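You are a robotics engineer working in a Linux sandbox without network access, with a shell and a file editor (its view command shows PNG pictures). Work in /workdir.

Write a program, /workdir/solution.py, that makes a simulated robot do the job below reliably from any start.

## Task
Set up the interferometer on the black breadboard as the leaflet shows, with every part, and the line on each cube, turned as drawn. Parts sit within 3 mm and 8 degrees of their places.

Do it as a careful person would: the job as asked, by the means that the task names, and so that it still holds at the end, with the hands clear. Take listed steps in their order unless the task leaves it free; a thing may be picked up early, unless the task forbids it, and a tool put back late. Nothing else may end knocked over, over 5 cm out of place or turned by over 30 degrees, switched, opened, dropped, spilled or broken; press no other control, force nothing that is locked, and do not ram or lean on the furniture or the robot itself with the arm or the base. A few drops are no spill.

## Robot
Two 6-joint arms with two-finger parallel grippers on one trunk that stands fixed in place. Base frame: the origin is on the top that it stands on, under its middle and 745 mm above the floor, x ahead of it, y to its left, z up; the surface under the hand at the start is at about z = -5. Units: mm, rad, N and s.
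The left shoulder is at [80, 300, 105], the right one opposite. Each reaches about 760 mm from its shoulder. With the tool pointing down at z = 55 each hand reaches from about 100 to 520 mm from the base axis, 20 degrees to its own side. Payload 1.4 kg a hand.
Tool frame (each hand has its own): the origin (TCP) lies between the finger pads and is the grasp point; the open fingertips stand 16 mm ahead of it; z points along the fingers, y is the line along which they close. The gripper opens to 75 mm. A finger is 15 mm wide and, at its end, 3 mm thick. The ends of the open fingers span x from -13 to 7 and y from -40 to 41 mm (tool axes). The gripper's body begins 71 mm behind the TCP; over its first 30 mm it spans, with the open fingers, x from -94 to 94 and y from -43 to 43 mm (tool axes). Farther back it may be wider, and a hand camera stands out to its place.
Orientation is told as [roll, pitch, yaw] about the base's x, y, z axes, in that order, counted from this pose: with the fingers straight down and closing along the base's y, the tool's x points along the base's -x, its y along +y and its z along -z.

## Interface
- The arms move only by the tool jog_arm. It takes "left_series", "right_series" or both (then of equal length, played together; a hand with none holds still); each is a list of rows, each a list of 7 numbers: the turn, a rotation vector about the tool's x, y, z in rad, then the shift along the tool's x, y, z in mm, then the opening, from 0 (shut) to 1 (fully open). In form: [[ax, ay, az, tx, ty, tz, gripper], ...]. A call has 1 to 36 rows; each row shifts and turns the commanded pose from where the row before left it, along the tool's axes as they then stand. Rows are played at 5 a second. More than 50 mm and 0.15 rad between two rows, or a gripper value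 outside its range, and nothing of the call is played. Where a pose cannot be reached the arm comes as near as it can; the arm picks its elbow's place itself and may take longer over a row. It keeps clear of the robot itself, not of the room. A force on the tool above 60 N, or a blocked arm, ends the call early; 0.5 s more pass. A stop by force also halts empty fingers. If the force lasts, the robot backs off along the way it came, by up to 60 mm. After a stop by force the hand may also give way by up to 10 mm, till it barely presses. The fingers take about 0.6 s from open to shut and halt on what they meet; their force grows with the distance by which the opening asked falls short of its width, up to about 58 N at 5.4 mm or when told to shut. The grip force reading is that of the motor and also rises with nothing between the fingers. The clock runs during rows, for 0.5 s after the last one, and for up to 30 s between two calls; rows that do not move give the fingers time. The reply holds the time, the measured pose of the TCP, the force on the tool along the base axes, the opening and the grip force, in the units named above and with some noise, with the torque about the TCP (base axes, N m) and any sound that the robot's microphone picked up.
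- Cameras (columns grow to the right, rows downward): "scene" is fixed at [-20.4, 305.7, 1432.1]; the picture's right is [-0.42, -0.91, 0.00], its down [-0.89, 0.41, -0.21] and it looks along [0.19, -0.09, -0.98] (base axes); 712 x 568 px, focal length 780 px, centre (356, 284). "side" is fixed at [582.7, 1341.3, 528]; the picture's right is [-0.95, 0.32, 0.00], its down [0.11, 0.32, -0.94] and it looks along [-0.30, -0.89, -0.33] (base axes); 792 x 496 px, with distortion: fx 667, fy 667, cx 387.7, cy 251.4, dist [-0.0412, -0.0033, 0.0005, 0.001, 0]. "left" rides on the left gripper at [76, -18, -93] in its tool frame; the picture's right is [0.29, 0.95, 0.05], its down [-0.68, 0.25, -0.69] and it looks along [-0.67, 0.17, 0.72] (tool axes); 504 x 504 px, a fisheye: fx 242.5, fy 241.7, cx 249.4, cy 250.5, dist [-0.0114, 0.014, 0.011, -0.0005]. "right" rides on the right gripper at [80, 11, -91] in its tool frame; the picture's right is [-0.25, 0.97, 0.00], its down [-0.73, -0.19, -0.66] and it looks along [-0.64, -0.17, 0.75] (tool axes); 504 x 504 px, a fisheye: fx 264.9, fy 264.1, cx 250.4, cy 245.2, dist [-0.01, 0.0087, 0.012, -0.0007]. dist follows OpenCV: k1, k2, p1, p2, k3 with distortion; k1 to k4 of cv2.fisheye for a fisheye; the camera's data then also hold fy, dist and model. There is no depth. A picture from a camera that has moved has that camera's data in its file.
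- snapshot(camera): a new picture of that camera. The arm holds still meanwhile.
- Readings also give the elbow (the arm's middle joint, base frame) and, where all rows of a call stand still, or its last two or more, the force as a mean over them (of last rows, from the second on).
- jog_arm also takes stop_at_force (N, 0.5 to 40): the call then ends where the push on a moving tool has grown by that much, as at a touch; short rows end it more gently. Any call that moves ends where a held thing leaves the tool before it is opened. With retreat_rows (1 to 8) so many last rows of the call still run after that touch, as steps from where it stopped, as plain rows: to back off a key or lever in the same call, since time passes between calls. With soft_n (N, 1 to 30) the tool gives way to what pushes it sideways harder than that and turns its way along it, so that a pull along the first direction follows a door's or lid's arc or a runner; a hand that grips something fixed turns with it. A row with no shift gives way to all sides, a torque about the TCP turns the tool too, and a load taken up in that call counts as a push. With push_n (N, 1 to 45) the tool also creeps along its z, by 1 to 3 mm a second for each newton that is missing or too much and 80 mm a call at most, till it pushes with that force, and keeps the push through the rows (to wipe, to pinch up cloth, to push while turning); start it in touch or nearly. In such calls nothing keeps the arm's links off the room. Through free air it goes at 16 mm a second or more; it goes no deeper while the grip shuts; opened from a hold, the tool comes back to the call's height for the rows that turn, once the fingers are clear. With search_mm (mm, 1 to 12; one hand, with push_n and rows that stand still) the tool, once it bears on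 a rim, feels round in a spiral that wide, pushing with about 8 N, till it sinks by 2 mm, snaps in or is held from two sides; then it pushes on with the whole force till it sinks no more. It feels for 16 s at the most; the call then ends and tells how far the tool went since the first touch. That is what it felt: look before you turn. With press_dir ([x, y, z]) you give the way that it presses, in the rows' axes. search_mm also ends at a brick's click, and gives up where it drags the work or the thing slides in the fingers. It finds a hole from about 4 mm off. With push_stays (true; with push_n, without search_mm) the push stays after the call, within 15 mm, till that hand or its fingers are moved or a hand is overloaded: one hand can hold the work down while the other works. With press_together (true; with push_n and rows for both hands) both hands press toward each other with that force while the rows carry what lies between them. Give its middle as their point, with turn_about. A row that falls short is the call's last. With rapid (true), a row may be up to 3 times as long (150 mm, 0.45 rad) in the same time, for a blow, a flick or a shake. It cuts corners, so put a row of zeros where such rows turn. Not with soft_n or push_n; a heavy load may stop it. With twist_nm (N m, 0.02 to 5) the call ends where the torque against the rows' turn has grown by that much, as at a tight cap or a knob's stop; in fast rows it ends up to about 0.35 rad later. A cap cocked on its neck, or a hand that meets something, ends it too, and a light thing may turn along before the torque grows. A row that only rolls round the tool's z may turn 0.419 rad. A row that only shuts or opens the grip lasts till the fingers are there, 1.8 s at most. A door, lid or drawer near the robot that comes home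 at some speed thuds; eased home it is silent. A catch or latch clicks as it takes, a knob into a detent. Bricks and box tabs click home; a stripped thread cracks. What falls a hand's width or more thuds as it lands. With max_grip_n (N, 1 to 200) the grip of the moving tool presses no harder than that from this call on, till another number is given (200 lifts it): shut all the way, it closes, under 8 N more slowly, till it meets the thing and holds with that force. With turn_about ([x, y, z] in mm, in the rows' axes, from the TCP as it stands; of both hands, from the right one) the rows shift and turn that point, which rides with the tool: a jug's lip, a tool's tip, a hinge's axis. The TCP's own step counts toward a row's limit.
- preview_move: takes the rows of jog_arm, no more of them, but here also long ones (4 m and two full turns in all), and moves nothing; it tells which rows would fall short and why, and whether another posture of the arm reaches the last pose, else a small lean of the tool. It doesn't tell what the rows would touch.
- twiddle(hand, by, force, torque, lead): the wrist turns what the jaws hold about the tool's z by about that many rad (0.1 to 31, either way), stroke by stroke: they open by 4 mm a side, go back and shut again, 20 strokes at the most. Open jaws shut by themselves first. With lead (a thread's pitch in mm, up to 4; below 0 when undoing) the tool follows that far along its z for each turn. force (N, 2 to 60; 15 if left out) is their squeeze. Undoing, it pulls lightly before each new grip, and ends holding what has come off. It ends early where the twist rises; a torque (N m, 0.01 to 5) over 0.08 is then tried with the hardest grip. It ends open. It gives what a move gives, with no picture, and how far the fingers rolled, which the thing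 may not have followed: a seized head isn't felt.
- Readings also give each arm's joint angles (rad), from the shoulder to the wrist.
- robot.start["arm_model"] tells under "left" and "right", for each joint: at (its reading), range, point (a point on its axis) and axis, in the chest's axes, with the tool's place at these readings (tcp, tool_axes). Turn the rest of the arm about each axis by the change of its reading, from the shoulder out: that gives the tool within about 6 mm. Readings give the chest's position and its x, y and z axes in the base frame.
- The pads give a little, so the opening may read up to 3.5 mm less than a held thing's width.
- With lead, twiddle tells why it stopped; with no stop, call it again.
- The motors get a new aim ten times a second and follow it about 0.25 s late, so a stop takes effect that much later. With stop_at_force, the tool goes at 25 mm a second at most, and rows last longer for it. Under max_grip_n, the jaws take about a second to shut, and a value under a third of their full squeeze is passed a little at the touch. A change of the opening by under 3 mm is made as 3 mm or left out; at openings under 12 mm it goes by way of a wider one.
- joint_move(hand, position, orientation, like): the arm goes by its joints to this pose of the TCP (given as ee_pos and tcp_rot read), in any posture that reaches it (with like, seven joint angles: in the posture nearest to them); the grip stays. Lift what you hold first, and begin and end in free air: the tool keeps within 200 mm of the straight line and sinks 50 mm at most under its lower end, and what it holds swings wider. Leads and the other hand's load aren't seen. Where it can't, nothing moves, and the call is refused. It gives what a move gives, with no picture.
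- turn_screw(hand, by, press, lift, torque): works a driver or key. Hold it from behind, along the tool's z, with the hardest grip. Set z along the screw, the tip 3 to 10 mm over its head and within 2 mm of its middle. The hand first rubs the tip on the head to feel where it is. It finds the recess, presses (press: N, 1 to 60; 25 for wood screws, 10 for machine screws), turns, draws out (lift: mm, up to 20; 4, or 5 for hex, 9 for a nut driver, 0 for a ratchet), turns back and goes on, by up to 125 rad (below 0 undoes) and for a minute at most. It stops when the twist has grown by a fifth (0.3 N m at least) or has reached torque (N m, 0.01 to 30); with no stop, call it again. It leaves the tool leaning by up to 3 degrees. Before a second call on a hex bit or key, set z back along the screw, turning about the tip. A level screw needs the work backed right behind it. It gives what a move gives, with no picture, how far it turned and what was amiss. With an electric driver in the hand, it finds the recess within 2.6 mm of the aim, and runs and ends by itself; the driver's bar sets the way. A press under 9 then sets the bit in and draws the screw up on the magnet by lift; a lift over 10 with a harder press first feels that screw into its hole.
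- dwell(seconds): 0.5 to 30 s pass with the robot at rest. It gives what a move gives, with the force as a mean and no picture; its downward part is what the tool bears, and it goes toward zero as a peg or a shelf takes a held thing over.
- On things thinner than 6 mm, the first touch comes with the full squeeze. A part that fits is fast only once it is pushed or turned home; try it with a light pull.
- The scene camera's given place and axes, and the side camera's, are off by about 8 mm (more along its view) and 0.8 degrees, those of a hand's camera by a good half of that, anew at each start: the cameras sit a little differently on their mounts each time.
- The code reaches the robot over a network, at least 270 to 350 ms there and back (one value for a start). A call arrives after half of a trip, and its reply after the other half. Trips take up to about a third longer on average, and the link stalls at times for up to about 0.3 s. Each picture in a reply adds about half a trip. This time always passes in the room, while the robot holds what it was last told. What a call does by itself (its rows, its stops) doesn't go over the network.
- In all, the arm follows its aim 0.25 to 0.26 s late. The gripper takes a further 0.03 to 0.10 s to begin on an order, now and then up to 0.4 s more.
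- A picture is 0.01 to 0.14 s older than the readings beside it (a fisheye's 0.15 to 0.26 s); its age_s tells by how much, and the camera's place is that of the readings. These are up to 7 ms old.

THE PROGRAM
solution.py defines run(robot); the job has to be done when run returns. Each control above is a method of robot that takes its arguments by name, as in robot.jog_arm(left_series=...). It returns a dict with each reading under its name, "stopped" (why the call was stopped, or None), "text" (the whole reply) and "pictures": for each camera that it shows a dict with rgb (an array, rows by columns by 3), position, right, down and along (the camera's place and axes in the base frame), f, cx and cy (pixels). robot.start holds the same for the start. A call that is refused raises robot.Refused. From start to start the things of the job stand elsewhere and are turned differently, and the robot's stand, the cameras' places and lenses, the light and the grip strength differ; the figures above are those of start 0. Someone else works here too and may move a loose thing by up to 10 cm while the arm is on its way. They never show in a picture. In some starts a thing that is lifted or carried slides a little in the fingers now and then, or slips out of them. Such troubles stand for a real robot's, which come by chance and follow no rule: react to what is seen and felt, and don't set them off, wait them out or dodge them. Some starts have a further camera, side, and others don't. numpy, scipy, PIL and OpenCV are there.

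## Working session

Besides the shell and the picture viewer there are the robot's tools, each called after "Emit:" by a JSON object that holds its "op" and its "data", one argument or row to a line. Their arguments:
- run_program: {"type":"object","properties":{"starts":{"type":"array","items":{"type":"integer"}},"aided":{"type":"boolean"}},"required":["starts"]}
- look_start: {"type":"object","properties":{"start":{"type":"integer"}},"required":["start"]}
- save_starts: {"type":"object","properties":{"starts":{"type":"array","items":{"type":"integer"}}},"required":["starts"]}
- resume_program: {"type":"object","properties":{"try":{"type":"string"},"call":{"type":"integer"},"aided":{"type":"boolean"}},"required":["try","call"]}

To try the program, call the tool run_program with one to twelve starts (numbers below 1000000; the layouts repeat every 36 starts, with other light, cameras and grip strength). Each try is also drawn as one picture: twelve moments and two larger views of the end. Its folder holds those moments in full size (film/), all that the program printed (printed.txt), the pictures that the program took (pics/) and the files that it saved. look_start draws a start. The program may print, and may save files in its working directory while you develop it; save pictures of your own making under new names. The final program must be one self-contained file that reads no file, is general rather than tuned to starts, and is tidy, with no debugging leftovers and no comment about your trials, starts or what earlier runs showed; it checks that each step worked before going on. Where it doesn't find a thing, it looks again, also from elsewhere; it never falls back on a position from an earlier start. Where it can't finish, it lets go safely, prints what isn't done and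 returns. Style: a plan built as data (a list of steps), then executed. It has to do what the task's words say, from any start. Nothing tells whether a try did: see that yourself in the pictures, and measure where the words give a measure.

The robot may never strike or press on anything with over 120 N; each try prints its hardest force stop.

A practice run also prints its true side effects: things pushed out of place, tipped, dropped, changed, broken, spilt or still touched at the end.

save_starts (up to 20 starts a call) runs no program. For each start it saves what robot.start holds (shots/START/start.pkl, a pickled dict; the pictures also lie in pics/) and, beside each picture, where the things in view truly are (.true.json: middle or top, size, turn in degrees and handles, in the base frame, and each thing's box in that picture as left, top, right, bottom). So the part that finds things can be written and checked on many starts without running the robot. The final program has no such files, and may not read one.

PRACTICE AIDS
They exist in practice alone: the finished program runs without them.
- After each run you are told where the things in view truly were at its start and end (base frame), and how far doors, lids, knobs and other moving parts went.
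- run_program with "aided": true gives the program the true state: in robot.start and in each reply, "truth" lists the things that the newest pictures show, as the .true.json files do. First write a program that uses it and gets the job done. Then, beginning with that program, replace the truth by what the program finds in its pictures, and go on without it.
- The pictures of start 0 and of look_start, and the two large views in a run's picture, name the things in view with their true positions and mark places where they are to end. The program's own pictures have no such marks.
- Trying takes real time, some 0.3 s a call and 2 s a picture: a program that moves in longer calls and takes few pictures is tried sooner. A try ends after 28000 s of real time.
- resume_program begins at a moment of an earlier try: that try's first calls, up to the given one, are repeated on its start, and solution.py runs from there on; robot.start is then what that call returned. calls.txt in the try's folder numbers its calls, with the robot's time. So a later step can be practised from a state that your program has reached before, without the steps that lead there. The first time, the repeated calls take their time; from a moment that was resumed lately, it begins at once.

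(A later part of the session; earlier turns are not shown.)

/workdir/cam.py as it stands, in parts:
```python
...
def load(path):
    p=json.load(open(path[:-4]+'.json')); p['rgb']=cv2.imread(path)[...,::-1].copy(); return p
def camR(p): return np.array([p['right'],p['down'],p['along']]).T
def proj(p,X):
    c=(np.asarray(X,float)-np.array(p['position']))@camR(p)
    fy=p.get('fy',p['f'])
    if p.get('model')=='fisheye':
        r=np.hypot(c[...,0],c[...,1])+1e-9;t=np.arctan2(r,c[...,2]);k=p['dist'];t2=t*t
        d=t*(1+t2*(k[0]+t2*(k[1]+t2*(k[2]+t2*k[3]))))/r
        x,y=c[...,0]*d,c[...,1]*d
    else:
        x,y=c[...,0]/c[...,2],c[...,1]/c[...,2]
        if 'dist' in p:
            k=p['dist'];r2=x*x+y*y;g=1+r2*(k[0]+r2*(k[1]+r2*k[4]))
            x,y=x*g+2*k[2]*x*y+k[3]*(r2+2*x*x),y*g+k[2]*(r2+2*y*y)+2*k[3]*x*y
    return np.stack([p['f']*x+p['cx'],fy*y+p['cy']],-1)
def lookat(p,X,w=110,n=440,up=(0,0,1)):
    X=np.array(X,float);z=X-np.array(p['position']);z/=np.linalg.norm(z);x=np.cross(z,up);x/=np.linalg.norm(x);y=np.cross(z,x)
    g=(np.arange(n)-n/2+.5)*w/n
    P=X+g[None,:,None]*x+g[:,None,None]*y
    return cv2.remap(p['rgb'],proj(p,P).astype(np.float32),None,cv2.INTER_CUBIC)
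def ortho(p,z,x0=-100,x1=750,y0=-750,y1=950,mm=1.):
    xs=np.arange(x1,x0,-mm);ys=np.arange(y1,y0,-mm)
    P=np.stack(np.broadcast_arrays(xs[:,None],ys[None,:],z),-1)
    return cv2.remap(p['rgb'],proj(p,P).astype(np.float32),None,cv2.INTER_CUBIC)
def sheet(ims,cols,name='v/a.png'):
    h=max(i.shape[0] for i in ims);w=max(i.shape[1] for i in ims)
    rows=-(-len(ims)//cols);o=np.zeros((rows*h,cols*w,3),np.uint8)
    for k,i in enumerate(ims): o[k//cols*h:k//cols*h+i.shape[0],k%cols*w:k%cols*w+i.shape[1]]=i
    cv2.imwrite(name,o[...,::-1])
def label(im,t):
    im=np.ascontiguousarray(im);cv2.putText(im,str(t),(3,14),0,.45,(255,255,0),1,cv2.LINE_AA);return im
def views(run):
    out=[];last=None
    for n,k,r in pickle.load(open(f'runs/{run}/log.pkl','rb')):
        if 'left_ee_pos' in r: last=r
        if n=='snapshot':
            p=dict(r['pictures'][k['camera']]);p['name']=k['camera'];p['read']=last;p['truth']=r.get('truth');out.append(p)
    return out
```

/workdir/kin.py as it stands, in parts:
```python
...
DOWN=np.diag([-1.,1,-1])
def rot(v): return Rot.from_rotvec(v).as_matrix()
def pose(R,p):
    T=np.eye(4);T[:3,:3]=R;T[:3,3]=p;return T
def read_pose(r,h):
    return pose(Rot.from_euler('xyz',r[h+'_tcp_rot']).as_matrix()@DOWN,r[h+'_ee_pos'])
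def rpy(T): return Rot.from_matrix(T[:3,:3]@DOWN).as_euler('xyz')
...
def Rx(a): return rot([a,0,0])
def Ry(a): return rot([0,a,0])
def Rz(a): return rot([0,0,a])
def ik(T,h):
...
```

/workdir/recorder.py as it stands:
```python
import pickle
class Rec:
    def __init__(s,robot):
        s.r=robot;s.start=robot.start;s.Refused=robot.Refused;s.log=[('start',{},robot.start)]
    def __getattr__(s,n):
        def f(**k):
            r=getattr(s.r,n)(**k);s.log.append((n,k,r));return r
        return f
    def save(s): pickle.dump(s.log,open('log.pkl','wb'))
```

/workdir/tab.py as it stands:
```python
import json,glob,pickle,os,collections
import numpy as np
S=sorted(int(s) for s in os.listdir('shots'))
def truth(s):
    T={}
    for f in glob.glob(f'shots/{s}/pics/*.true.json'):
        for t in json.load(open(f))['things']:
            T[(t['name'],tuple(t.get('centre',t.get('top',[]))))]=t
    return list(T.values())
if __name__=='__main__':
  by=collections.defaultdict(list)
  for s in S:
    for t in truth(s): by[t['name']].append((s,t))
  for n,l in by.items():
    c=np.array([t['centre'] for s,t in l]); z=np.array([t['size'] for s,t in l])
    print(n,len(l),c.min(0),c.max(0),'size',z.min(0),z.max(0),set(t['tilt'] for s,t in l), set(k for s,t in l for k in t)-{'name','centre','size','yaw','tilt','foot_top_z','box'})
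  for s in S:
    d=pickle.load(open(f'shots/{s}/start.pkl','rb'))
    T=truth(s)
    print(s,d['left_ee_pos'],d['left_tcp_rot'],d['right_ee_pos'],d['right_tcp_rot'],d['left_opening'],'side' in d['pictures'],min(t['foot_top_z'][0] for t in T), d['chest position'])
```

View /workdir/v/a.png

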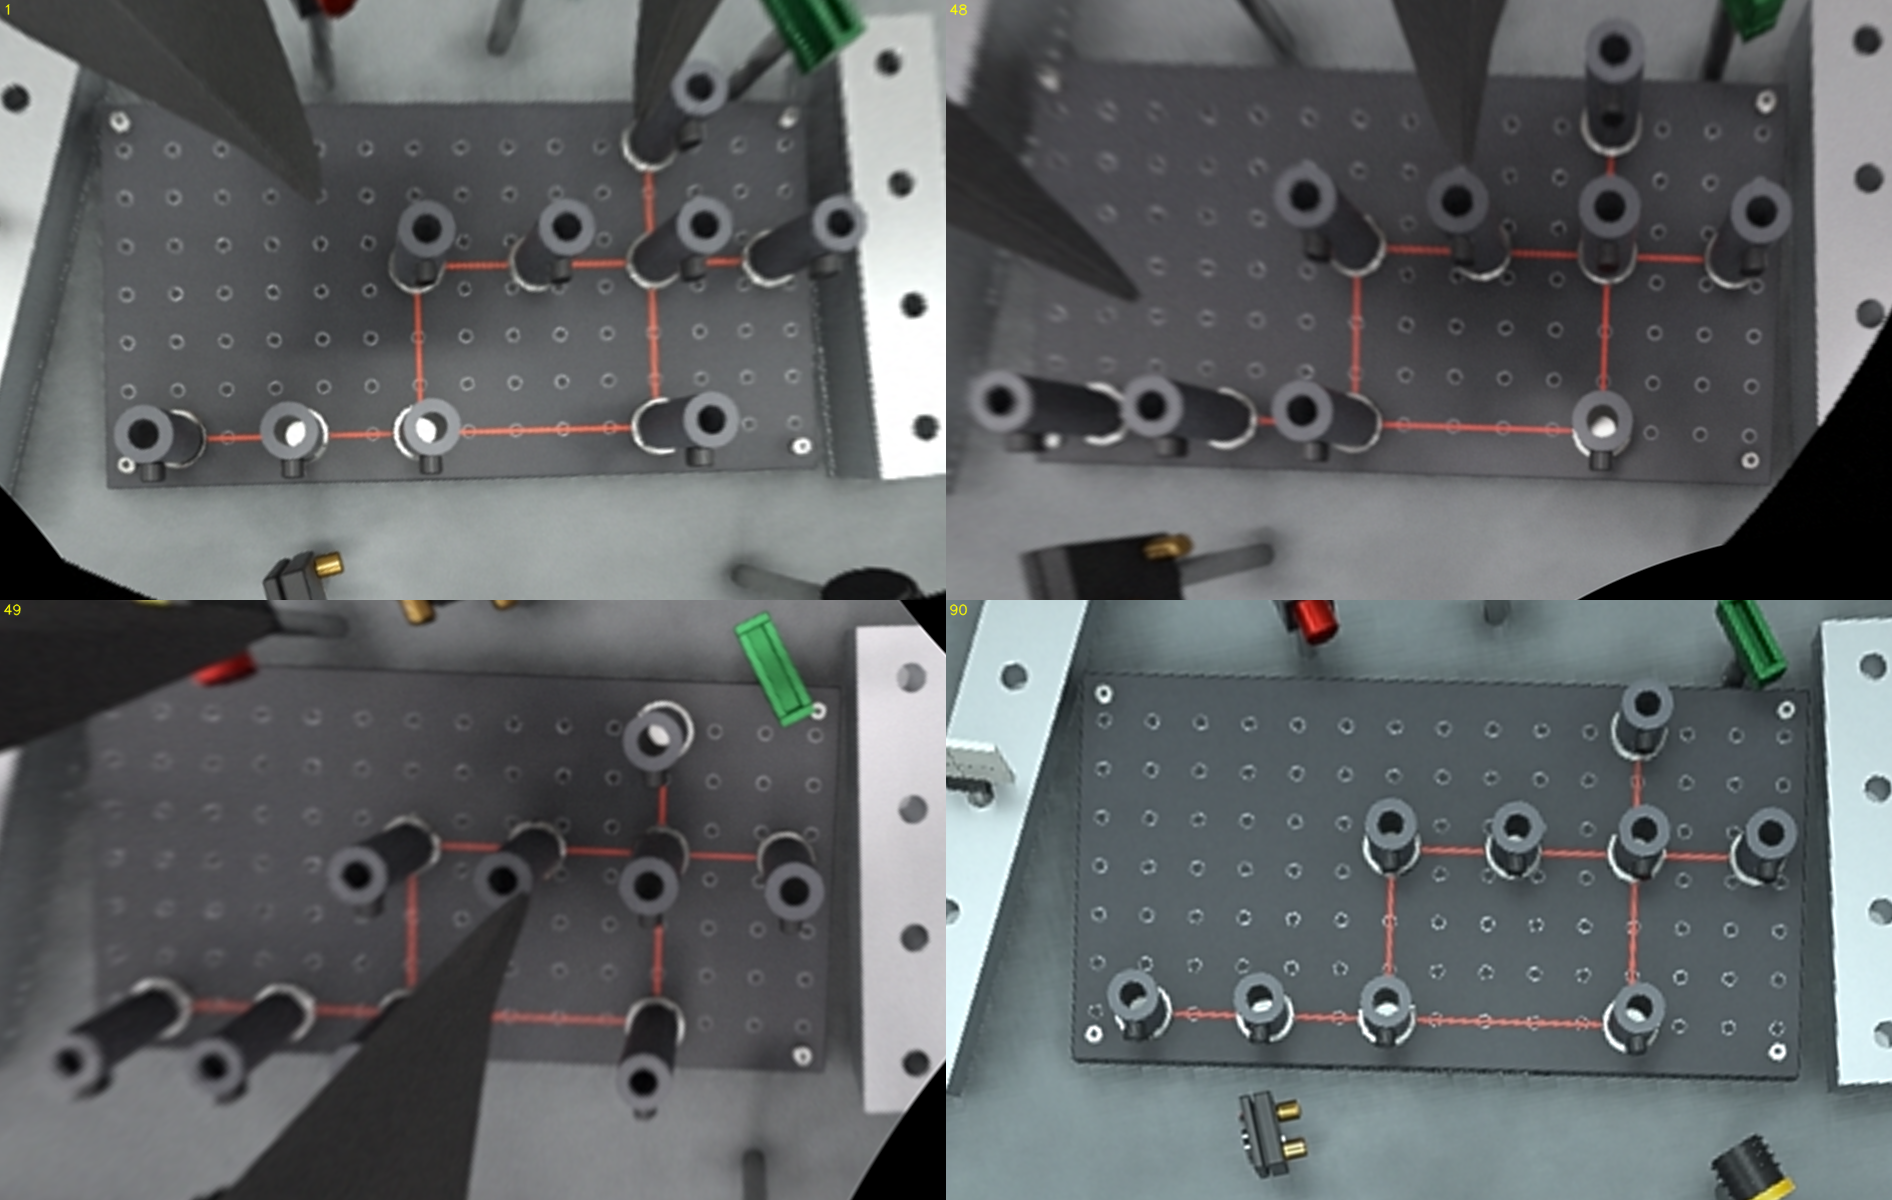

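```bash
cd /workdir
cat > bfit.py <<'E'
from cam import *
from kin import *
from scipy.optimize import least_squares
from scipy import ndimage as ndi
HOLD=np.array([(-150,-75),(-87.5,-75),(-25,-75),(100,-75),(-25,12.5),(37.5,12.5),(100,12.5),(162.5,12.5),(100,75)])
BEAM=[((-150,-75),(100,-75)),((-25,-75),(-25,12.5)),((-25,12.5),(162.5,12.5)),((100,-75),(100,75))]
BP=np.vstack([np.linspace(a,b,int(np.hypot(*np.subtract(a,b))/3)) for a,b in BEAM])
def withpose(p,T):
    q=dict(p);q['position']=T[:3,3];q['right'],q['down'],q['along']=T[:3,:3].T;return q
def campose(p):
    u,_,v=np.linalg.svd(camR(p));return pose(u@v,p['position'])
def tw(x): return pose(rot(x[:3]),x[3:6])
def untw(T): return np.r_[Rot.from_matrix(T[:3,:3]).as_rotvec(),T[:3,3]]
inv=np.linalg.inv
MM=.7
us=np.arange(-260,260,MM);vs=np.arange(-170,170,MM)
G=np.stack(np.broadcast_arrays(us[None],vs[:,None],0.),-1)
r=np.hypot(*np.mgrid[-10:11,-10:11])*MM
TM=(np.exp(-(r-3.1)**2/(2*.9**2))-.6*np.exp(-r**2/(2*1.5**2))).astype(np.float32)
def rings(p,T):
    im=cv2.remap(p['rgb'],proj(withpose(p,T),G).astype(np.float32),None,cv2.INTER_CUBIC).astype(np.float32)
    g=im[...,1]
    c=np.pad(cv2.matchTemplate(g,TM,cv2.TM_CCOEFF_NORMED),10)
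    i,j=np.nonzero((c==ndi.maximum_filter(c,15))&(c>.55))
    sub=lambda a,b,d:.5*(a-d)/(a-2*b+d)
    pts=np.c_[us[j]+MM*sub(c[i,j-1],c[i,j],c[i,j+1]),vs[i]+MM*sub(c[i-1,j],c[i,j],c[i+1,j])]
    red=cv2.GaussianBlur((im[...,0]-im[...,1])/(im[...,0]+im[...,1]+20),(0,0),1.5)
    return pts,c[i,j],red,im
def hom(H,x): return cv2.perspectiveTransform(np.float64(x)[None],H)[0]
def fit(p,T):
    pts,c,red,im=rings(p,T)
    if len(pts)<10: return None
    D=pts[:,None]-pts[None];L=np.linalg.norm(D,axis=2);m=(L>19)&(L<30)
    z=(D[...,0]+1j*D[...,1]);best=None
    for k in np.argsort(-(m.sum(1).clip(0,4)+c))[:5]:
        if not m[k].any(): continue
        a=np.median(L[k][m[k]])*np.exp(1j*np.angle((z[k][m[k]]**4).sum())/4)
        g=-z[k]/a;g=np.c_[g.real,g.imag];H=None
        for rad in (1.6,2.5,4,6,9,20):
            ok=(np.linalg.norm(g-g.round(),axis=1)<.15)&(np.linalg.norm(g,axis=1)<rad)
            if ok.sum()<4: break
            if ok.sum()<12: H=np.vstack([np.linalg.lstsq(np.c_[pts[ok],np.ones(ok.sum())],g[ok].round(),rcond=None)[0].T,[0,0,1]])
            else: H=cv2.findHomography(pts[ok],g[ok].round())[0]
            g=hom(H,pts)
        if H is not None and (best is None or ok.sum()>best[0].sum()): best=ok,g.round(),H
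    if best is None or best[0].sum()<12: return None
    ok,g,H=best;g=g[ok];P=pts[ok];o0=np.round(np.median(P/25-g,0));sc=[]
    for o in np.mgrid[-3:4,-3:4].reshape(2,-1).T+o0:
        b=hom(inv(H),BP/25-o)
        v=ndi.map_coordinates(red,[(b[:,1]-vs[0])/MM,(b[:,0]-us[0])/MM],order=1)
        sc.append(((v>.08).sum()-3*(np.abs(g+o)>[7,3]).any(1).sum(),*o))
    sc.sort(reverse=True)
    if sc[0][0]-sc[1][0]<6: return None
    X=np.c_[(g+sc[0][1:])*25,np.zeros(len(g))];uv=proj(withpose(p,T),np.c_[P,np.zeros(len(P))])
    for it in range(2):
        res=least_squares(lambda x:(proj(withpose(p,T@tw(x)),X)-uv).ravel(),np.zeros(6),loss='soft_l1',f_scale=.3);T=T@tw(res.x)
        if it==0:
            pts,c,red,im=rings(p,T);g=(pts/25).round();ok=(np.linalg.norm(pts-g*25,axis=1)<2)&(np.abs(g)<=[7,3]).all(1)
            X=np.c_[g[ok]*25,np.zeros(ok.sum())];uv=proj(withpose(p,T),np.c_[pts[ok],np.zeros(ok.sum())])
            if ok.sum()<12: return None
    return dict(T=T,X=X,uv=uv,rms=np.sqrt(np.mean(res.fun**2)),J=res.jac)
if __name__=='__main__':
    import sys
    for run,B,s in (('005_start24',pose(Rz(-np.pi/2-.03),[330,-22,7]),1.07),):
        V=views(run)
        for i,p in enumerate(V):
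            T=inv(B)@campose(p);T[:3,3]/=s
            f=p['fit']=fit(p,T)
            print(i,None if f is None else (len(f['X']),round(f['rms'],2),np.round(untw(inv(T)@f['T'])*[57,57,57,1,1,1],1).tolist()))
        pickle.dump(V,open(f'runs/{run}/fit.pkl','wb'))
E
python3 bfit.py | awk 'NR%2==1'; python3 -c "
from cam import *
V=views('005_start20')
sheet([label(ortho(V[i],11,100,550,-300,300,1),i) for i in (90,)],1)
"
```

```text
0 (40, np.float64(0.1), [-0.6, -2.7, 0.9, -0.2, 14.0, 9.3])
2 (50, np.float64(0.09), [-1.4, -2.2, 2.2, 12.4, 10.7, 10.7])
4 (39, np.float64(0.09), [-1.6, -2.1, 2.3, 11.2, 10.7, 10.7])
6 (40, np.float64(0.13), [0.1, -3.0, 1.6, -4.6, 7.9, 9.0])
8 (48, np.float64(0.14), [1.1, -2.2, 2.3, -3.2, -2.1, 5.4])
10 (70, np.float64(0.11), [0.4, -3.4, 1.4, -5.1, 5.4, 6.0])
12 (52, np.float64(0.1), [-0.5, -2.7, 1.7, 6.7, 8.2, 10.7])
14 (71, np.float64(0.12), [0.7, -3.0, 1.5, -5.4, 6.2, 6.6])
16 (59, np.float64(0.1), [-0.4, -2.6, 1.4, 10.4, 10.3, 11.3])
18 (61, np.float64(0.11), [-0.7, -2.4, 1.8, 10.1, 13.0, 10.7])
20 (56, np.float64(0.11), [0.2, -2.7, 1.2, 1.6, 11.6, 11.7])
22 (63, np.float64(0.09), [-0.9, -2.2, 1.8, 16.8, 8.1, 8.0])
24 (48, np.float64(0.1), [-0.8, -2.7, 1.4, 1.0, 13.5, 10.8])
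26 (68, np.float64(0.1), [1.2, -3.1, 1.4, -6.5, 1.6, -0.4])
28 (65, np.float64(0.11), [-0.4, -2.9, 1.4, 9.0, 11.0, 11.1])
30 (65, np.float64(0.12), [-0.3, -2.5, 1.3, 11.2, 10.8, 10.7])
32 (52, np.float64(0.09), [-0.9, -1.7, 2.4, 17.0, 8.4, 6.3])
34 (57, np.float64(0.12), [0.4, -2.7, 1.4, 2.1, 9.6, 11.4])
36 (56, np.float64(0.1), [-1.4, -1.8, 1.9, 11.9, 11.2, 8.8])
38 (65, np.float64(0.12), [1.0, -2.5, 1.7, -7.2, 4.1, 5.9])
40 (50, np.float64(0.11), [-1.5, -2.3, 2.5, 9.7, 8.4, 12.8])
42 (58, np.float64(0.13), [0.3, -2.7, 1.5, 1.7, 8.6, 11.6])
44 (53, np.float64(0.12), [0.2, -2.9, 1.6, -1.1, 8.7, 9.6])
46 (36, np.float64(0.12), [2.2, 0.4, 0.2, -17.4, 2.6, 2.1])
48 (73, np.float64(0.24), [1.5, 0.3, 0.7, -17.6, 2.5, -0.3])
50 (56, np.float64(0.14), [1.8, -0.7, -1.5, -16.2, 2.9, 11.8])
52 (74, np.float64(0.13), [1.7, -0.4, -0.1, -16.1, 7.4, 7.1])
54 (54, np.float64(0.12), [1.3, 1.3, 1.3, -16.4, -8.2, -2.6])
56 (54, np.float64(0.13), [1.5, 1.7, 0.9, -16.0, -11.6, -3.4])
58 (31, np.float64(0.14), [1.8, 0.0, 0.5, -17.2, 4.2, 3.8])
60 (75, np.float64(0.13), [2.1, 0.5, 0.3, -21.1, -2.5, 2.3])
62 (68, np.float64(0.11), [0.3, 1.8, 1.5, -9.7, -14.7, -6.6])
64 (57, np.float64(0.11), [0.1, 1.7, 1.6, -10.1, -14.2, -7.4])
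66 (42, np.float64(0.14), [1.5, 0.9, 0.6, -15.1, -2.2, 3.0])
68 (45, np.float64(0.14), [1.8, 1.4, 0.3, -17.1, -6.3, -0.0])
70 (56, np.float64(0.13), [-0.5, -1.7, -2.0, -6.3, 10.2, 19.1])
72 (53, np.float64(0.14), [1.6, 1.2, 0.9, -15.6, -9.4, -4.3])
74 (62, np.float64(0.13), [1.6, -1.0, -1.6, -19.4, 6.3, 11.6])
76 (47, np.float64(0.13), [1.2, 1.6, 1.1, -14.4, -9.0, -4.4])
78 (35, np.float64(0.16), [-1.5, 0.9, 1.3, -6.1, -11.7, -3.9])
80 (38, np.float64(0.15), [-2.1, 0.6, 1.1, 1.6, -14.0, -5.7])
82 (55, np.float64(0.11), [-0.7, 2.0, 1.7, -2.8, -20.0, -3.3])
84 (74, np.float64(0.14), [1.9, 0.7, -0.2, -18.2, -1.8, 6.2])
86 (66, np.float64(0.14), [-0.8, 2.4, 1.2, 3.2, -17.8, -3.5])
88 (43, np.float64(0.15), [-1.3, 0.3, 1.5, -4.1, -13.3, -8.2])
90 (78, np.float64(0.08), [0.2, -0.3, 0.3, 5.5, 3.5, 0.2])
```

View /workdir/v/a.png

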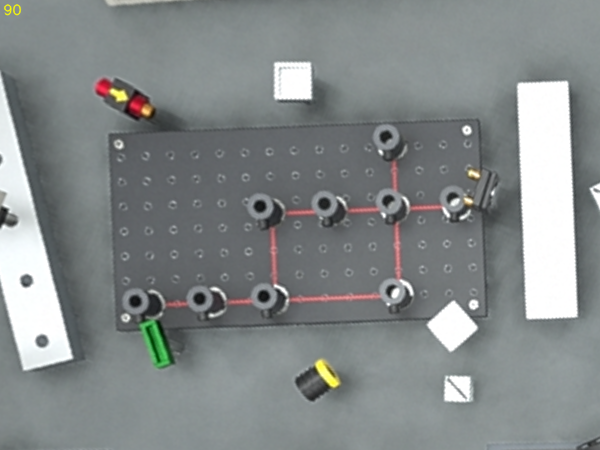

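```bash
cd /workdir; sed -i "s/for run,B,s in (('005_start24',pose(Rz(-np.pi\/2-.03),\[330,-22,7\]),1.07),):/for run,B,s in (('005_start20',pose(Rz(-np.pi\/2+.04),[325,2,11]),.985),):/" bfit.py; python3 bfit.py | grep -c None
cat > afit.py <<'E'
from bfit import *
np.set_printoptions(precision=2,suppress=True,linewidth=170)
PT=np.array([[0,0,0],[20,0,0],[20,0,264],[265,0,324],[339,0,324],[339,0,324.]])
AX=np.array([[0,0,1],[0,1,0],[0,1,0],[0,1,0],[0,0,1],[1,0,0.]])
TOOL=pose(Ry(np.pi/2),[505.2,0,280])
COM=np.array([[20,0,0],[20,0,132],[140,0,318],[320,0,350],[340,0,324],[420,0,315]]);MASS=[.1,1.47,.98,.47,.4,.75]
def myq(T,h):
    s=1 if h=='left' else -1
    R=T[:3,:3];W=T[:3,3]-R@[44,0,166.2]-[60,300*s,105]
    az=np.arctan2(W[1],W[0]);R1=Rz(-az)@R;a=R1[:,2]
    yaw=np.arcsin(a[1]);phi=np.arctan2(-a[2],a[0])
    r=np.hypot(W[0],W[1])-20-74*np.cos(phi);z=W[2]+74*np.sin(phi)
    L1,L2=264,np.hypot(245,60);d=np.hypot(r,z)
    q2=np.arctan2(r,z)-np.arccos((L1*L1+d*d-L2*L2)/(2*L1*d))
    q4=np.pi/2-np.arccos((L1*L1+L2*L2-d*d)/(2*L1*L2))+np.arctan2(60,245)
    y=(Ry(phi)@Rz(yaw)).T@R1[:,1]
    return np.array([az,q2,q4,phi-q2-q4,yaw,np.arctan2(y[2],y[1])])
def jq(j,h):
    s=1 if h=='left' else -1
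    return np.array([-s*j[0],j[1],j[3]-np.pi/2,j[4],s*(j[5]-np.pi/2),-s*j[6]])
def FK(Q,h,geo=None,frames=False):
    n=len(Q);T=np.tile(pose(np.eye(3),[60,300 if h=='left' else -300,105]),(n,1,1));F=[]
    for i in range(6):
        M=np.tile(np.eye(4),(n,1,1));M[:,:3,:3]=rot(Q[:,i:i+1]*AX[i]);M[:,:3,3]=PT[i]-M[:,:3,:3]@PT[i]
        if geo is not None:
            R=rot(geo[i,:3]/57.3);T=T@pose(R,PT[i]-R@PT[i]+geo[i,3:])
        T=T@M;F.append(T)
    return F if frames else T@TOOL
def grav(Q,h):
    F=FK(Q,h,frames=True);c=[f[:,:3,:3]@COM[i]+f[:,:3,3] for i,f in enumerate(F)];out=np.zeros((len(Q),6))
    for i in range(6):
        o=F[i][:,:3,:3]@PT[i]+F[i][:,:3,3];a=F[i][:,:3,:3]@AX[i]
        for k in range(i,6): out[:,i]+=(np.cross(c[k]-o,[0,0,-9.81e-3*MASS[k]])*a).sum(1)
    return out
def getdata(run):
    V=pickle.load(open(f'runs/{run}/fit.pkl','rb'));D={}
    for h in ('left','right'):
        v=[p for p in V if p['name']==h]
        Q=np.array([myq(read_pose(p['read'],h),h) for p in v]);Q2=np.array([jq(p['read'][h+'_joint angles'],h) for p in v])
        X=np.array([untw(inv(read_pose(p['read'],h))@campose(p)) for p in v])
        X=tw(X.mean(0))
        Q=np.array([myq(campose(p)@inv(X),h) for p in v])
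        dq=np.diff(Q,axis=0,prepend=Q[:1]);ok=np.array([p['fit'] is not None for p in v])
        v=[p for p in v if p['fit']]
        D[h]=dict(Q=Q[ok],dq=dq[ok],X=X,T=np.array([p['fit']['T'] for p in v]),g=grav(Q[ok],h),v=v)
    return D
def solve(D,B0,s0,use,show=False):
    names=[('off',6,3),('he',6,None),('grav',6,2),('gs',6,1),('lash',6,1),('geo',36,1),('gain',6,2),('h1',12,1),('h2',12,1)]
    names=[n for n in names if n[0] in use];N=sum(n[1] for n in names)
    def unpack(x):
        P={};k=0
        for n,m,sg in names:P[n]=x[k:k+m];k+=m
        return P
    sig=np.concatenate([np.full(m,sg) if sg else [.4,.4,.4,4,4,4] for n,m,sg in names])
    def err(x):
        B=B0@pose(Rz(x[3]/57.3),x[:3]);s=s0+x[4]/100;E=[]
        for k,(h,d) in enumerate(D.items()):
            P=unpack(x[5+k*N:5+(k+1)*N]);Q=d['Q']
            dq=P['off']+P.get('grav',0)*d['g']+P.get('gs',0)*np.tanh(d['g']/.03)+P.get('lash',0)*np.tanh(d['dq']/.02)+P.get('gain',0)*(Q-Q.mean(0))
            if 'h1' in P: dq=dq+P['h1'][:6]*np.sin(Q)+P['h1'][6:]*np.cos(Q)
            if 'h2' in P: dq=dq+P['h2'][:6]*np.sin(2*Q)+P['h2'][6:]*np.cos(2*Q)
            C=FK(Q+dq/57.3,h,P['geo'].reshape(6,6) if 'geo' in P else None)@d['X']@tw(P['he']/[57.3,57.3,57.3,1,1,1])
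            T=d['T'].copy();T[:,:3,3]*=s;T=B@T
            Xi=inv(d['X']);C=C@Xi;T=T@Xi
            E.append(np.c_[Rot.from_matrix(T[:,:3,:3]@C[:,:3,:3].transpose(0,2,1)).as_rotvec()*57.3,T[:,:3,3]-C[:,:3,3]])
        return E
    f=lambda x:np.r_[(np.vstack(err(x))/[.1,.1,.1,.3,.3,.3]).ravel(),x[5:]/np.tile(sig,len(D))]
    r=least_squares(f,np.zeros(5+N*len(D)),loss='soft_l1',f_scale=3)
    E=err(r.x);print(use,*[np.sqrt((e**2).mean(0)) for e in E],r.x[:5])
    if show:
        for k in range(len(D)):
            for n,v in unpack(r.x[5+k*N:5+(k+1)*N]).items(): print('   ',n,v if n!='geo' else v.reshape(6,6))
    return E
RUNS=(('005_start24',pose(Rz(-np.pi/2-.03),[330,-22,7]),1.07),('005_start20',pose(Rz(-np.pi/2+.04),[325,2,11]),.985))
if __name__=='__main__':
  for run,B,s in RUNS:
    D=getdata(run)
    for use in ('off he','off he grav','off he grav lash','off he grav gs','off he grav geo','off he grav gain','off he grav gs lash','off he grav gs lash geo gain h1 h2'):
        solve(D,B,s,use.split(),use in('off he grav gs lash',))
E
python3 afit.py
```

```text
0
['off', 'he'] [0.35 0.19 0.24 0.78 0.7  2.01] [0.16 0.22 0.21 0.82 0.71 0.86] [-8.77 -7.84  2.67 -0.47  0.56]
['off', 'he', 'grav'] [0.33 0.19 0.23 0.8  0.63 1.97] [0.13 0.17 0.2  0.79 0.68 0.79] [-8.62 -8.11  1.14 -0.49  0.59]
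['off', 'he', 'grav', 'lash'] [0.32 0.18 0.19 0.75 0.58 1.97] [0.12 0.15 0.13 0.56 0.4  0.76] [-8.52 -7.94  1.56 -0.51  0.34]
['off', 'he', 'grav', 'gs'] [0.33 0.18 0.22 0.8  0.65 1.97] [0.13 0.17 0.2  0.78 0.68 0.79] [-8.58 -8.07  1.22 -0.5   0.57]
['off', 'he', 'grav', 'geo'] [0.09 0.12 0.17 0.53 0.44 0.32] [0.1  0.14 0.17 0.65 0.65 0.53] [ -8.68 -11.84   2.53  -0.38  -0.01]
['off', 'he', 'grav', 'gain'] [0.32 0.18 0.22 0.86 0.58 1.94] [0.13 0.16 0.2  0.72 0.7  0.78] [-9.15 -7.87  0.36 -0.46  0.38]
['off', 'he', 'grav', 'gs', 'lash'] [0.32 0.18 0.19 0.74 0.58 1.97] [0.12 0.15 0.13 0.56 0.4  0.76] [-8.47 -7.9   1.56 -0.52  0.33]
    off [-0.42  0.18 -0.18 -1.25 -1.33  3.06]
    he [ 0.09 -0.13 -0.04 -0.75  6.6  -5.18]
    grav [ 0.    0.01  0.15  0.05  0.38 -1.12]
    gs [ 0.    0.02 -0.02 -0.02 -0.14  0.14]
    lash [-0.09 -0.   -0.09 -0.   -0.12 -0.09]
    off [-1.51 -0.06 -0.66  1.65  1.55 -1.08]
    he [-0.4  -0.09 -0.06 -0.63 -2.18  3.42]
    grav [-0.    0.05  0.12  0.26  1.24 -0.12]
    gs [-0.   -0.01 -0.07  0.2  -0.01 -0.07]
    lash [-0.17 -0.1  -0.01 -0.05 -0.08 -0.06]
['off', 'he', 'grav', 'gs', 'lash', 'geo', 'gain', 'h1', 'h2'] [0.06 0.09 0.09 0.38 0.28 0.29] [0.09 0.12 0.1  0.34 0.32 0.5 ] [ -8.81 -11.62   3.32  -0.31  -0.17]
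['off', 'he'] [0.37 0.21 0.23 0.79 0.75 2.08] [0.15 0.17 0.16 0.69 0.59 0.92] [12.52  4.93  1.79 -2.58  0.62]
['off', 'he', 'grav'] [0.34 0.22 0.21 0.81 0.66 2.03] [0.15 0.13 0.16 0.66 0.57 0.85] [12.36  4.65  0.92 -2.56  0.65]
['off', 'he', 'grav', 'lash'] [0.34 0.2  0.17 0.76 0.58 2.04] [0.14 0.12 0.11 0.49 0.32 0.81] [12.72  4.72  1.64 -2.6   0.41]
['off', 'he', 'grav', 'gs'] [0.34 0.21 0.21 0.81 0.68 2.03] [0.15 0.13 0.16 0.67 0.56 0.84] [12.35  4.66  0.94 -2.56  0.64]
['off', 'he', 'grav', 'geo'] [0.07 0.11 0.13 0.43 0.46 0.27] [0.07 0.09 0.14 0.56 0.53 0.41] [12.44  0.91  2.81 -2.45  0.07]
['off', 'he', 'grav', 'gain'] [0.33 0.2  0.2  0.87 0.6  2.01] [0.14 0.1  0.15 0.57 0.59 0.84] [12.52  4.97 -0.01 -2.59  0.51]
['off', 'he', 'grav', 'gs', 'lash'] [0.34 0.2  0.17 0.76 0.59 2.04] [0.14 0.12 0.11 0.49 0.32 0.81] [12.72  4.73  1.61 -2.6   0.4 ]
    off [-1.23  0.53 -0.89 -2.47 -0.35  3.62]
    he [-0.12  0.52  0.72 -4.01  1.92  0.07]
    grav [ 0.    0.02  0.14 -0.12 -0.24 -1.07]
    gs [-0.    0.06 -0.1  -0.15 -0.06  0.18]
    lash [-0.11  0.01 -0.07 -0.01 -0.08 -0.09]
    off [-1.71 -0.23 -0.65  0.34  0.39  3.08]
    he [-0.03  0.03 -0.05  5.62  1.35 -0.6 ]
    grav [ 0.    0.05  0.2  -0.02  1.03  0.25]
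    gs [-0.   -0.03 -0.07  0.05 -0.04 -0.01]
    lash [-0.14 -0.09 -0.02 -0.05 -0.06 -0.03]
['off', 'he', 'grav', 'gs', 'lash', 'geo', 'gain', 'h1', 'h2'] [0.06 0.08 0.07 0.28 0.28 0.25] [0.06 0.08 0.07 0.31 0.26 0.38] [12.53  1.21  2.81 -2.41  0.04]
```

```bash
cd /workdir; python3 -c "
from afit import *
for run,B,s in RUNS:
    D=getdata(run)
    solve(D,B,s,'off he grav lash geo'.split(),True)
"
```

```text
['off', 'he', 'grav', 'lash', 'geo'] [0.06 0.1  0.1  0.39 0.35 0.32] [0.09 0.13 0.11 0.37 0.35 0.52] [ -8.85 -11.19   3.15  -0.32  -0.18]
    off [ 0.02  0.7   0.63 -0.91 -2.13  2.47]
    he [ 0.17 -0.32 -0.22 -0.26  6.48 -3.81]
    grav [-0.    0.02 -0.    0.19  0.63  1.33]
    lash [-0.12 -0.06 -0.04 -0.03 -0.12 -0.04]
    geo [[ 0.19 -1.65  0.   -0.01  0.19  0.02]
 [ 0.24  0.08  0.03 -0.11 -0.08  0.02]
 [ 0.14  0.07  0.04  0.   -0.08 -0.52]
 [-0.14 -0.1  -0.12 -0.7  -0.08 -0.21]
 [ 0.17  0.08 -0.23 -0.5  -0.08  0.14]
 [ 0.27 -0.22 -0.23 -0.41  0.31  0.14]]
    off [-1.23 -0.14 -0.    1.92  1.84 -1.04]
    he [-0.43 -0.03  0.   -0.76 -1.02  2.98]
    grav [-0.    0.04 -0.02  0.41  0.78 -0.98]
    lash [-0.18 -0.04 -0.01 -0.02 -0.09 -0.06]
    geo [[-0.24 -0.29 -0.14  0.01 -0.19 -0.02]
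 [-0.31 -0.02 -0.12  0.16 -0.05 -0.03]
 [-0.09 -0.   -0.06 -0.   -0.05 -0.74]
 [ 0.03  0.21 -0.09  0.18 -0.05  0.09]
 [-0.09 -0.1   0.2   0.77 -0.05 -0.24]
 [-0.11 -0.01  0.2   0.17  0.6  -0.24]]
['off', 'he', 'grav', 'lash', 'geo'] [0.06 0.09 0.07 0.3  0.34 0.26] [0.07 0.08 0.09 0.37 0.27 0.39] [12.52  1.55  3.26 -2.42 -0.06]
    off [-0.74  0.89  0.27 -2.28 -1.31  3.24]
    he [-0.05  0.34  0.5  -3.52  1.37  1.75]
    grav [ 0.    0.03 -0.06  0.24  0.61  1.8 ]
    lash [-0.12 -0.05 -0.03 -0.02 -0.08 -0.03]
    geo [[ 0.19 -1.62 -0.08 -0.02  0.06  0.32]
 [-0.1   0.1   0.09  0.01 -0.49  0.32]
 [ 0.08  0.03  0.08  0.01 -0.49 -0.47]
 [ 0.24 -0.25 -0.08 -0.27 -0.49 -0.13]
 [-0.06 -0.08 -0.14 -0.72 -0.49  0.13]
 [ 0.34  0.03 -0.14  0.03 -0.25  0.13]]
    off [-1.41 -0.13  0.35  0.68  0.87  2.86]
    he [ 0.02  0.11  0.03  5.44  1.91 -0.34]
    grav [ 0.    0.04 -0.    0.19  0.84  0.37]
    lash [-0.14 -0.01 -0.   -0.04 -0.08 -0.03]
    geo [[-0.14 -0.67 -0.16  0.02 -0.06 -0.32]
 [-0.08 -0.01 -0.16 -0.59  0.01 -0.32]
 [-0.13  0.04 -0.07 -0.01  0.01 -0.99]
 [ 0.04  0.08 -0.01  1.06  0.01  0.26]
 [-0.19 -0.12  0.1  -0.34  0.01 -0.15]
 [ 0.3  -0.05  0.1  -0.11  0.26 -0.15]]
```

```bash
cd /workdir
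python3 -c "
from tab import *
from cam import *
for s in S:
    p=load(f'shots/{s}/pics/000_scene.png')
    o=[(t['name'],t['centre'][:2]) for t in truth(s) if t['name'].split()[0] in ('diode','expander','cube','steering','phase','fringe','beam') and not (np.all(proj(p,t['centre'])>15) and np.all(proj(p,t['centre'])<[697,553]))]
    if o or s in(0,2,3,36,38,39): print(s,p['position'],p['f'],o)
"
cat > e3.py <<'E'
def run(robot):
    robot=Rec(robot);rng=np.random.default_rng(1)
    things={(t['name'],tuple(t['centre'])):t for t in robot.start['truth']}
    def go(h,T):
        try: return robot.joint_move(hand=h,position=T[:3,3].tolist(),orientation=rpy(T).tolist(),like=ik(T,h).tolist())
        except robot.Refused as e: print('refused',e)
    park=lambda s:pose(Rz(s*1.2)@Ry(-.7)@DOWN,[60+300*np.cos(1.2),s*(300+300*np.sin(1.2)),250])
    go('right',park(-1))
    for h,s in (('left',1),('right',-1)):
        L=[np.array(t['centre']) for t in things.values() if t['name'] in ('diode laser','expander lens','cube platform','steering mirror','phase plate holder','phase plate','fringe screen','beam trap') and t['centre'][1]*s>0]
        for tgt in sorted(L+[np.array([300,s*50,0]),np.array([350,0,0])],key=lambda t:t[1]*s):
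          for k in range(6):
            for n in range(3000):
                az=np.arctan2(tgt[1]-300*s,tgt[0]-60)
                R=Rz(az)@Ry(-rng.uniform(0,.9))@Rx(rng.uniform(-.9,.9))@Rz(rng.uniform(-2,2))@DOWN
                z=rng.uniform(135,150);al=R@[rng.uniform(-.5,.2),rng.uniform(-.3,.3),.86];c=R@[78,0,-92];al/=np.linalg.norm(al)
                if not -.95<al[2]<-.45 or not 15<c[2]<45+n/40 or R[2,2]>-.65: continue
                p=tgt+al*(z+c[2]-tgt[2])/al[2]-c
                T=pose(R,p)
                if ik(T,h) is None or not 130<p[0]<470 or np.hypot(p[0]-60,p[1]-300*s)<180 or (p+R@[0,0,-150])[0]<140 or (p+c)[0]>470 or (p+c)[0]<120: continue
                if go(h,T): robot.snapshot(camera=h);break
        go(h,park(s))
    robot.snapshot(camera='scene')
    robot.save()
E
cat kin.py recorder.py e3.py > solution.py
```

```text
0 [-20.4, 305.7, 1432.1] 780.3 []
2 [-71.1, 83.5, 1078.5] 505.8 []
3 [-132.0, -12.7, 1416.7] 780.3 []
36 [-13.5, 325.9, 1063.1] 561.4 []
38 [-109.7, -377.2, 1386.7] 780.3 []
39 [-54.9, -330.5, 1421.4] 780.3 []
```

Emit:
{"op": "run_program", "data": {
  "starts": [20],
  "aided": true
}}

```text
start 20: the program ran to its end; ended at 178 s after 172 calls; force stops 0; side effects: none; picture: runs/006_start20/film.png
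truly, at the start (base frame, mm): diode laser middle [434.0, 137.0, 41.0], turned -119.0 degrees; expander lens middle [219.0, 366.0, 43.0], turned -158.0 degrees; cube platform middle [216.0, -165.0, 31.0], turned 41.0 degrees; cube platform middle [451.0, -18.0, 31.0], turned 179.0 degrees; steering mirror middle [357.0, -459.0, 43.0], turned 63.0 degrees; steering mirror middle [342.0, -195.0, 43.0], turned -18.0 degrees; phase plate holder middle [204.0, 119.0, 29.0], turned 19.0 degrees; fringe screen middle [330.0, 270.0, 50.0], turned -24.0 degrees; beam trap middle [166.0, -37.0, 41.0], turned 34.0 degrees; beam splitter cube middle [157.0, -164.0, 12.0], turned -3.0 degrees; beam splitter cube middle [346.0, -314.0, 12.0], turned -155.0 degrees; phase plate middle [425.0, -366.0, 27.0], turned 76.0 degrees; post stand middle [330.0, 270.0, 13.0], turned -77.0 degrees; post stand middle [341.0, -256.0, 13.0], turned -89.0 degrees; phase plate stand middle [425.0, -366.0, 7.0], turned -104.0 degrees; objective cell middle [476.0, -469.0, 8.0], turned -114.0 degrees
truly, at the end (base frame, mm): diode laser middle [434.0, 137.0, 41.0], turned -119.0 degrees; expander lens middle [219.0, 366.0, 43.0], turned -158.0 degrees; cube platform middle [216.0, -165.0, 31.0], turned 41.0 degrees; cube platform middle [451.0, -18.0, 31.0], turned 179.0 degrees; steering mirror middle [357.0, -459.0, 43.0], turned 63.0 degrees; steering mirror middle [342.0, -195.0, 43.0], turned -18.0 degrees; phase plate holder middle [204.0, 119.0, 29.0], turned 19.0 degrees; fringe screen middle [330.0, 270.0, 50.0], turned -24.0 degrees; beam trap middle [166.0, -37.0, 41.0], turned 34.0 degrees; beam splitter cube middle [157.0, -164.0, 12.0], turned -3.0 degrees; beam splitter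 cube middle [346.0, -314.0, 12.0], turned -155.0 degrees; phase plate middle [425.0, -366.0, 27.0], turned 76.0 degrees; cage rod middle [259.0, -614.0, 70.0], turned -106.0 degrees; cage rod middle [304.0, -627.0, 70.0], turned -106.0 degrees; lamp puck middle [250.0, -525.0, 15.0], turned -121.0 degrees; cage rod middle [349.0, -640.0, 70.0], turned -106.0 degrees
```

```bash
cd /workdir; cat > world.py <<'E'
from bfit import *
from tab import truth
B=pose(Rz(-np.pi/2+.04),[325,2,11])@pose(Rz(-2.42/57.3),[12.52,1.55,3.26]);s=.9844
out=[]
for run in ('005_start20','006_start20'):
    for p in views(run):
        T=inv(B)@campose(p);T[:3,3]/=s
        f=fit(p,T)
        if f and len(f['X'])>=25 and f['rms']<.25:
            T=f['T'].copy();T[:3,3]*=s;q=withpose(p,B@T);out.append(q)
print(len(out));pickle.dump((out,B,s),open('w20.pkl','wb'))
E
python3 world.py; cat > crops.py <<'E'
from bfit import *
from tab import truth
import sys
V,B,s=pickle.load(open('w20.pkl','rb'))
def best(c,n):
    L=[]
    for p in V:
        uv=proj(p,c);d=np.array(p['position'])-c
        if p['name']=='scene' or np.linalg.norm(uv-252)>215 or uv[1]>(320 if abs(uv[0]-265)<35 else 205): continue
        L.append((np.linalg.norm(d),d/np.linalg.norm(d),p))
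    L.sort(key=lambda a:a[0]);o=[]
    for l in L:
        if all(l[1]@m[1]<.93 for m in o): o.append(l)
    return [l[2] for l in o[:n]]
if __name__=='__main__':
  ims=[]
  for t in truth(20):
    if t['name'] in sys.argv[1:]:
        c=np.array(t['centre'])+[0,0,3];b=best(c,5)
        ims+=[label(lookat(p,c,100 if t['size'][2]>70 else 75,400),t['name']) for p in b]+[np.zeros((4,4,3),np.uint8)]*(5-len(b))
  sheet(ims,5)
E
python3 crops.py 'diode laser' 'expander lens' 'steering mirror' 'beam trap'
python3 -c "
from tab import *
by=collections.defaultdict(list)
for s in S:
    T=truth(s);k=np.mean([t['size'][2]/{'fringe screen':94.5,'diode laser':85.3,'steering mirror':88.3}[t['name']] for t in T if t['name'] in ('fringe screen','diode laser','steering mirror')])
    z=np.median([t['foot_top_z'][0] for t in T])
    for t in T: by[t['name']].append(np.r_[t['size'],t['foot_top_z'][0]-z]/k)
    if s in (20,24): print(k)
for n,l in by.items(): print(n,np.mean(l,0).round(1))
"
```

```text
143
0.984860395565269
1.0661778423180124
diode laser [56.2 26.1 85.4  0. ]
expander lens [36.1 12.7 88.3  0. ]
cube platform [34.8 34.8 63.6  0. ]
steering mirror [36.1 28.6 88.3  0. ]
phase plate holder [45.2 15.1 61.1 -0. ]
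fringe screen [48.2 13.  94.4  3.9]
beam trap [29.1 32.2 84.8 -0.2]
beam splitter cube [25.5 25.5 25.5  0. ]
phase plate [36.1  6.1 46.2  4.9]
objective cell [25.4 25.4 18.3  0. ]
phase plate stand [52.4 40.1 16.1  0. ]
target cell [25.4 25.4 18.3  0. ]
post stand [ 50.2 269.9  28.2   0. ]
leaflet [411.7 188.7 260.1   0. ]
cage rod [  6.1   6.1 129.3   3.7]
lamp puck [24.1 24.1 28.9  0. ]
head plate [55.9 55.9 19.   0. ]
cage plate [53.8 53.8 12.7  0. ]
```

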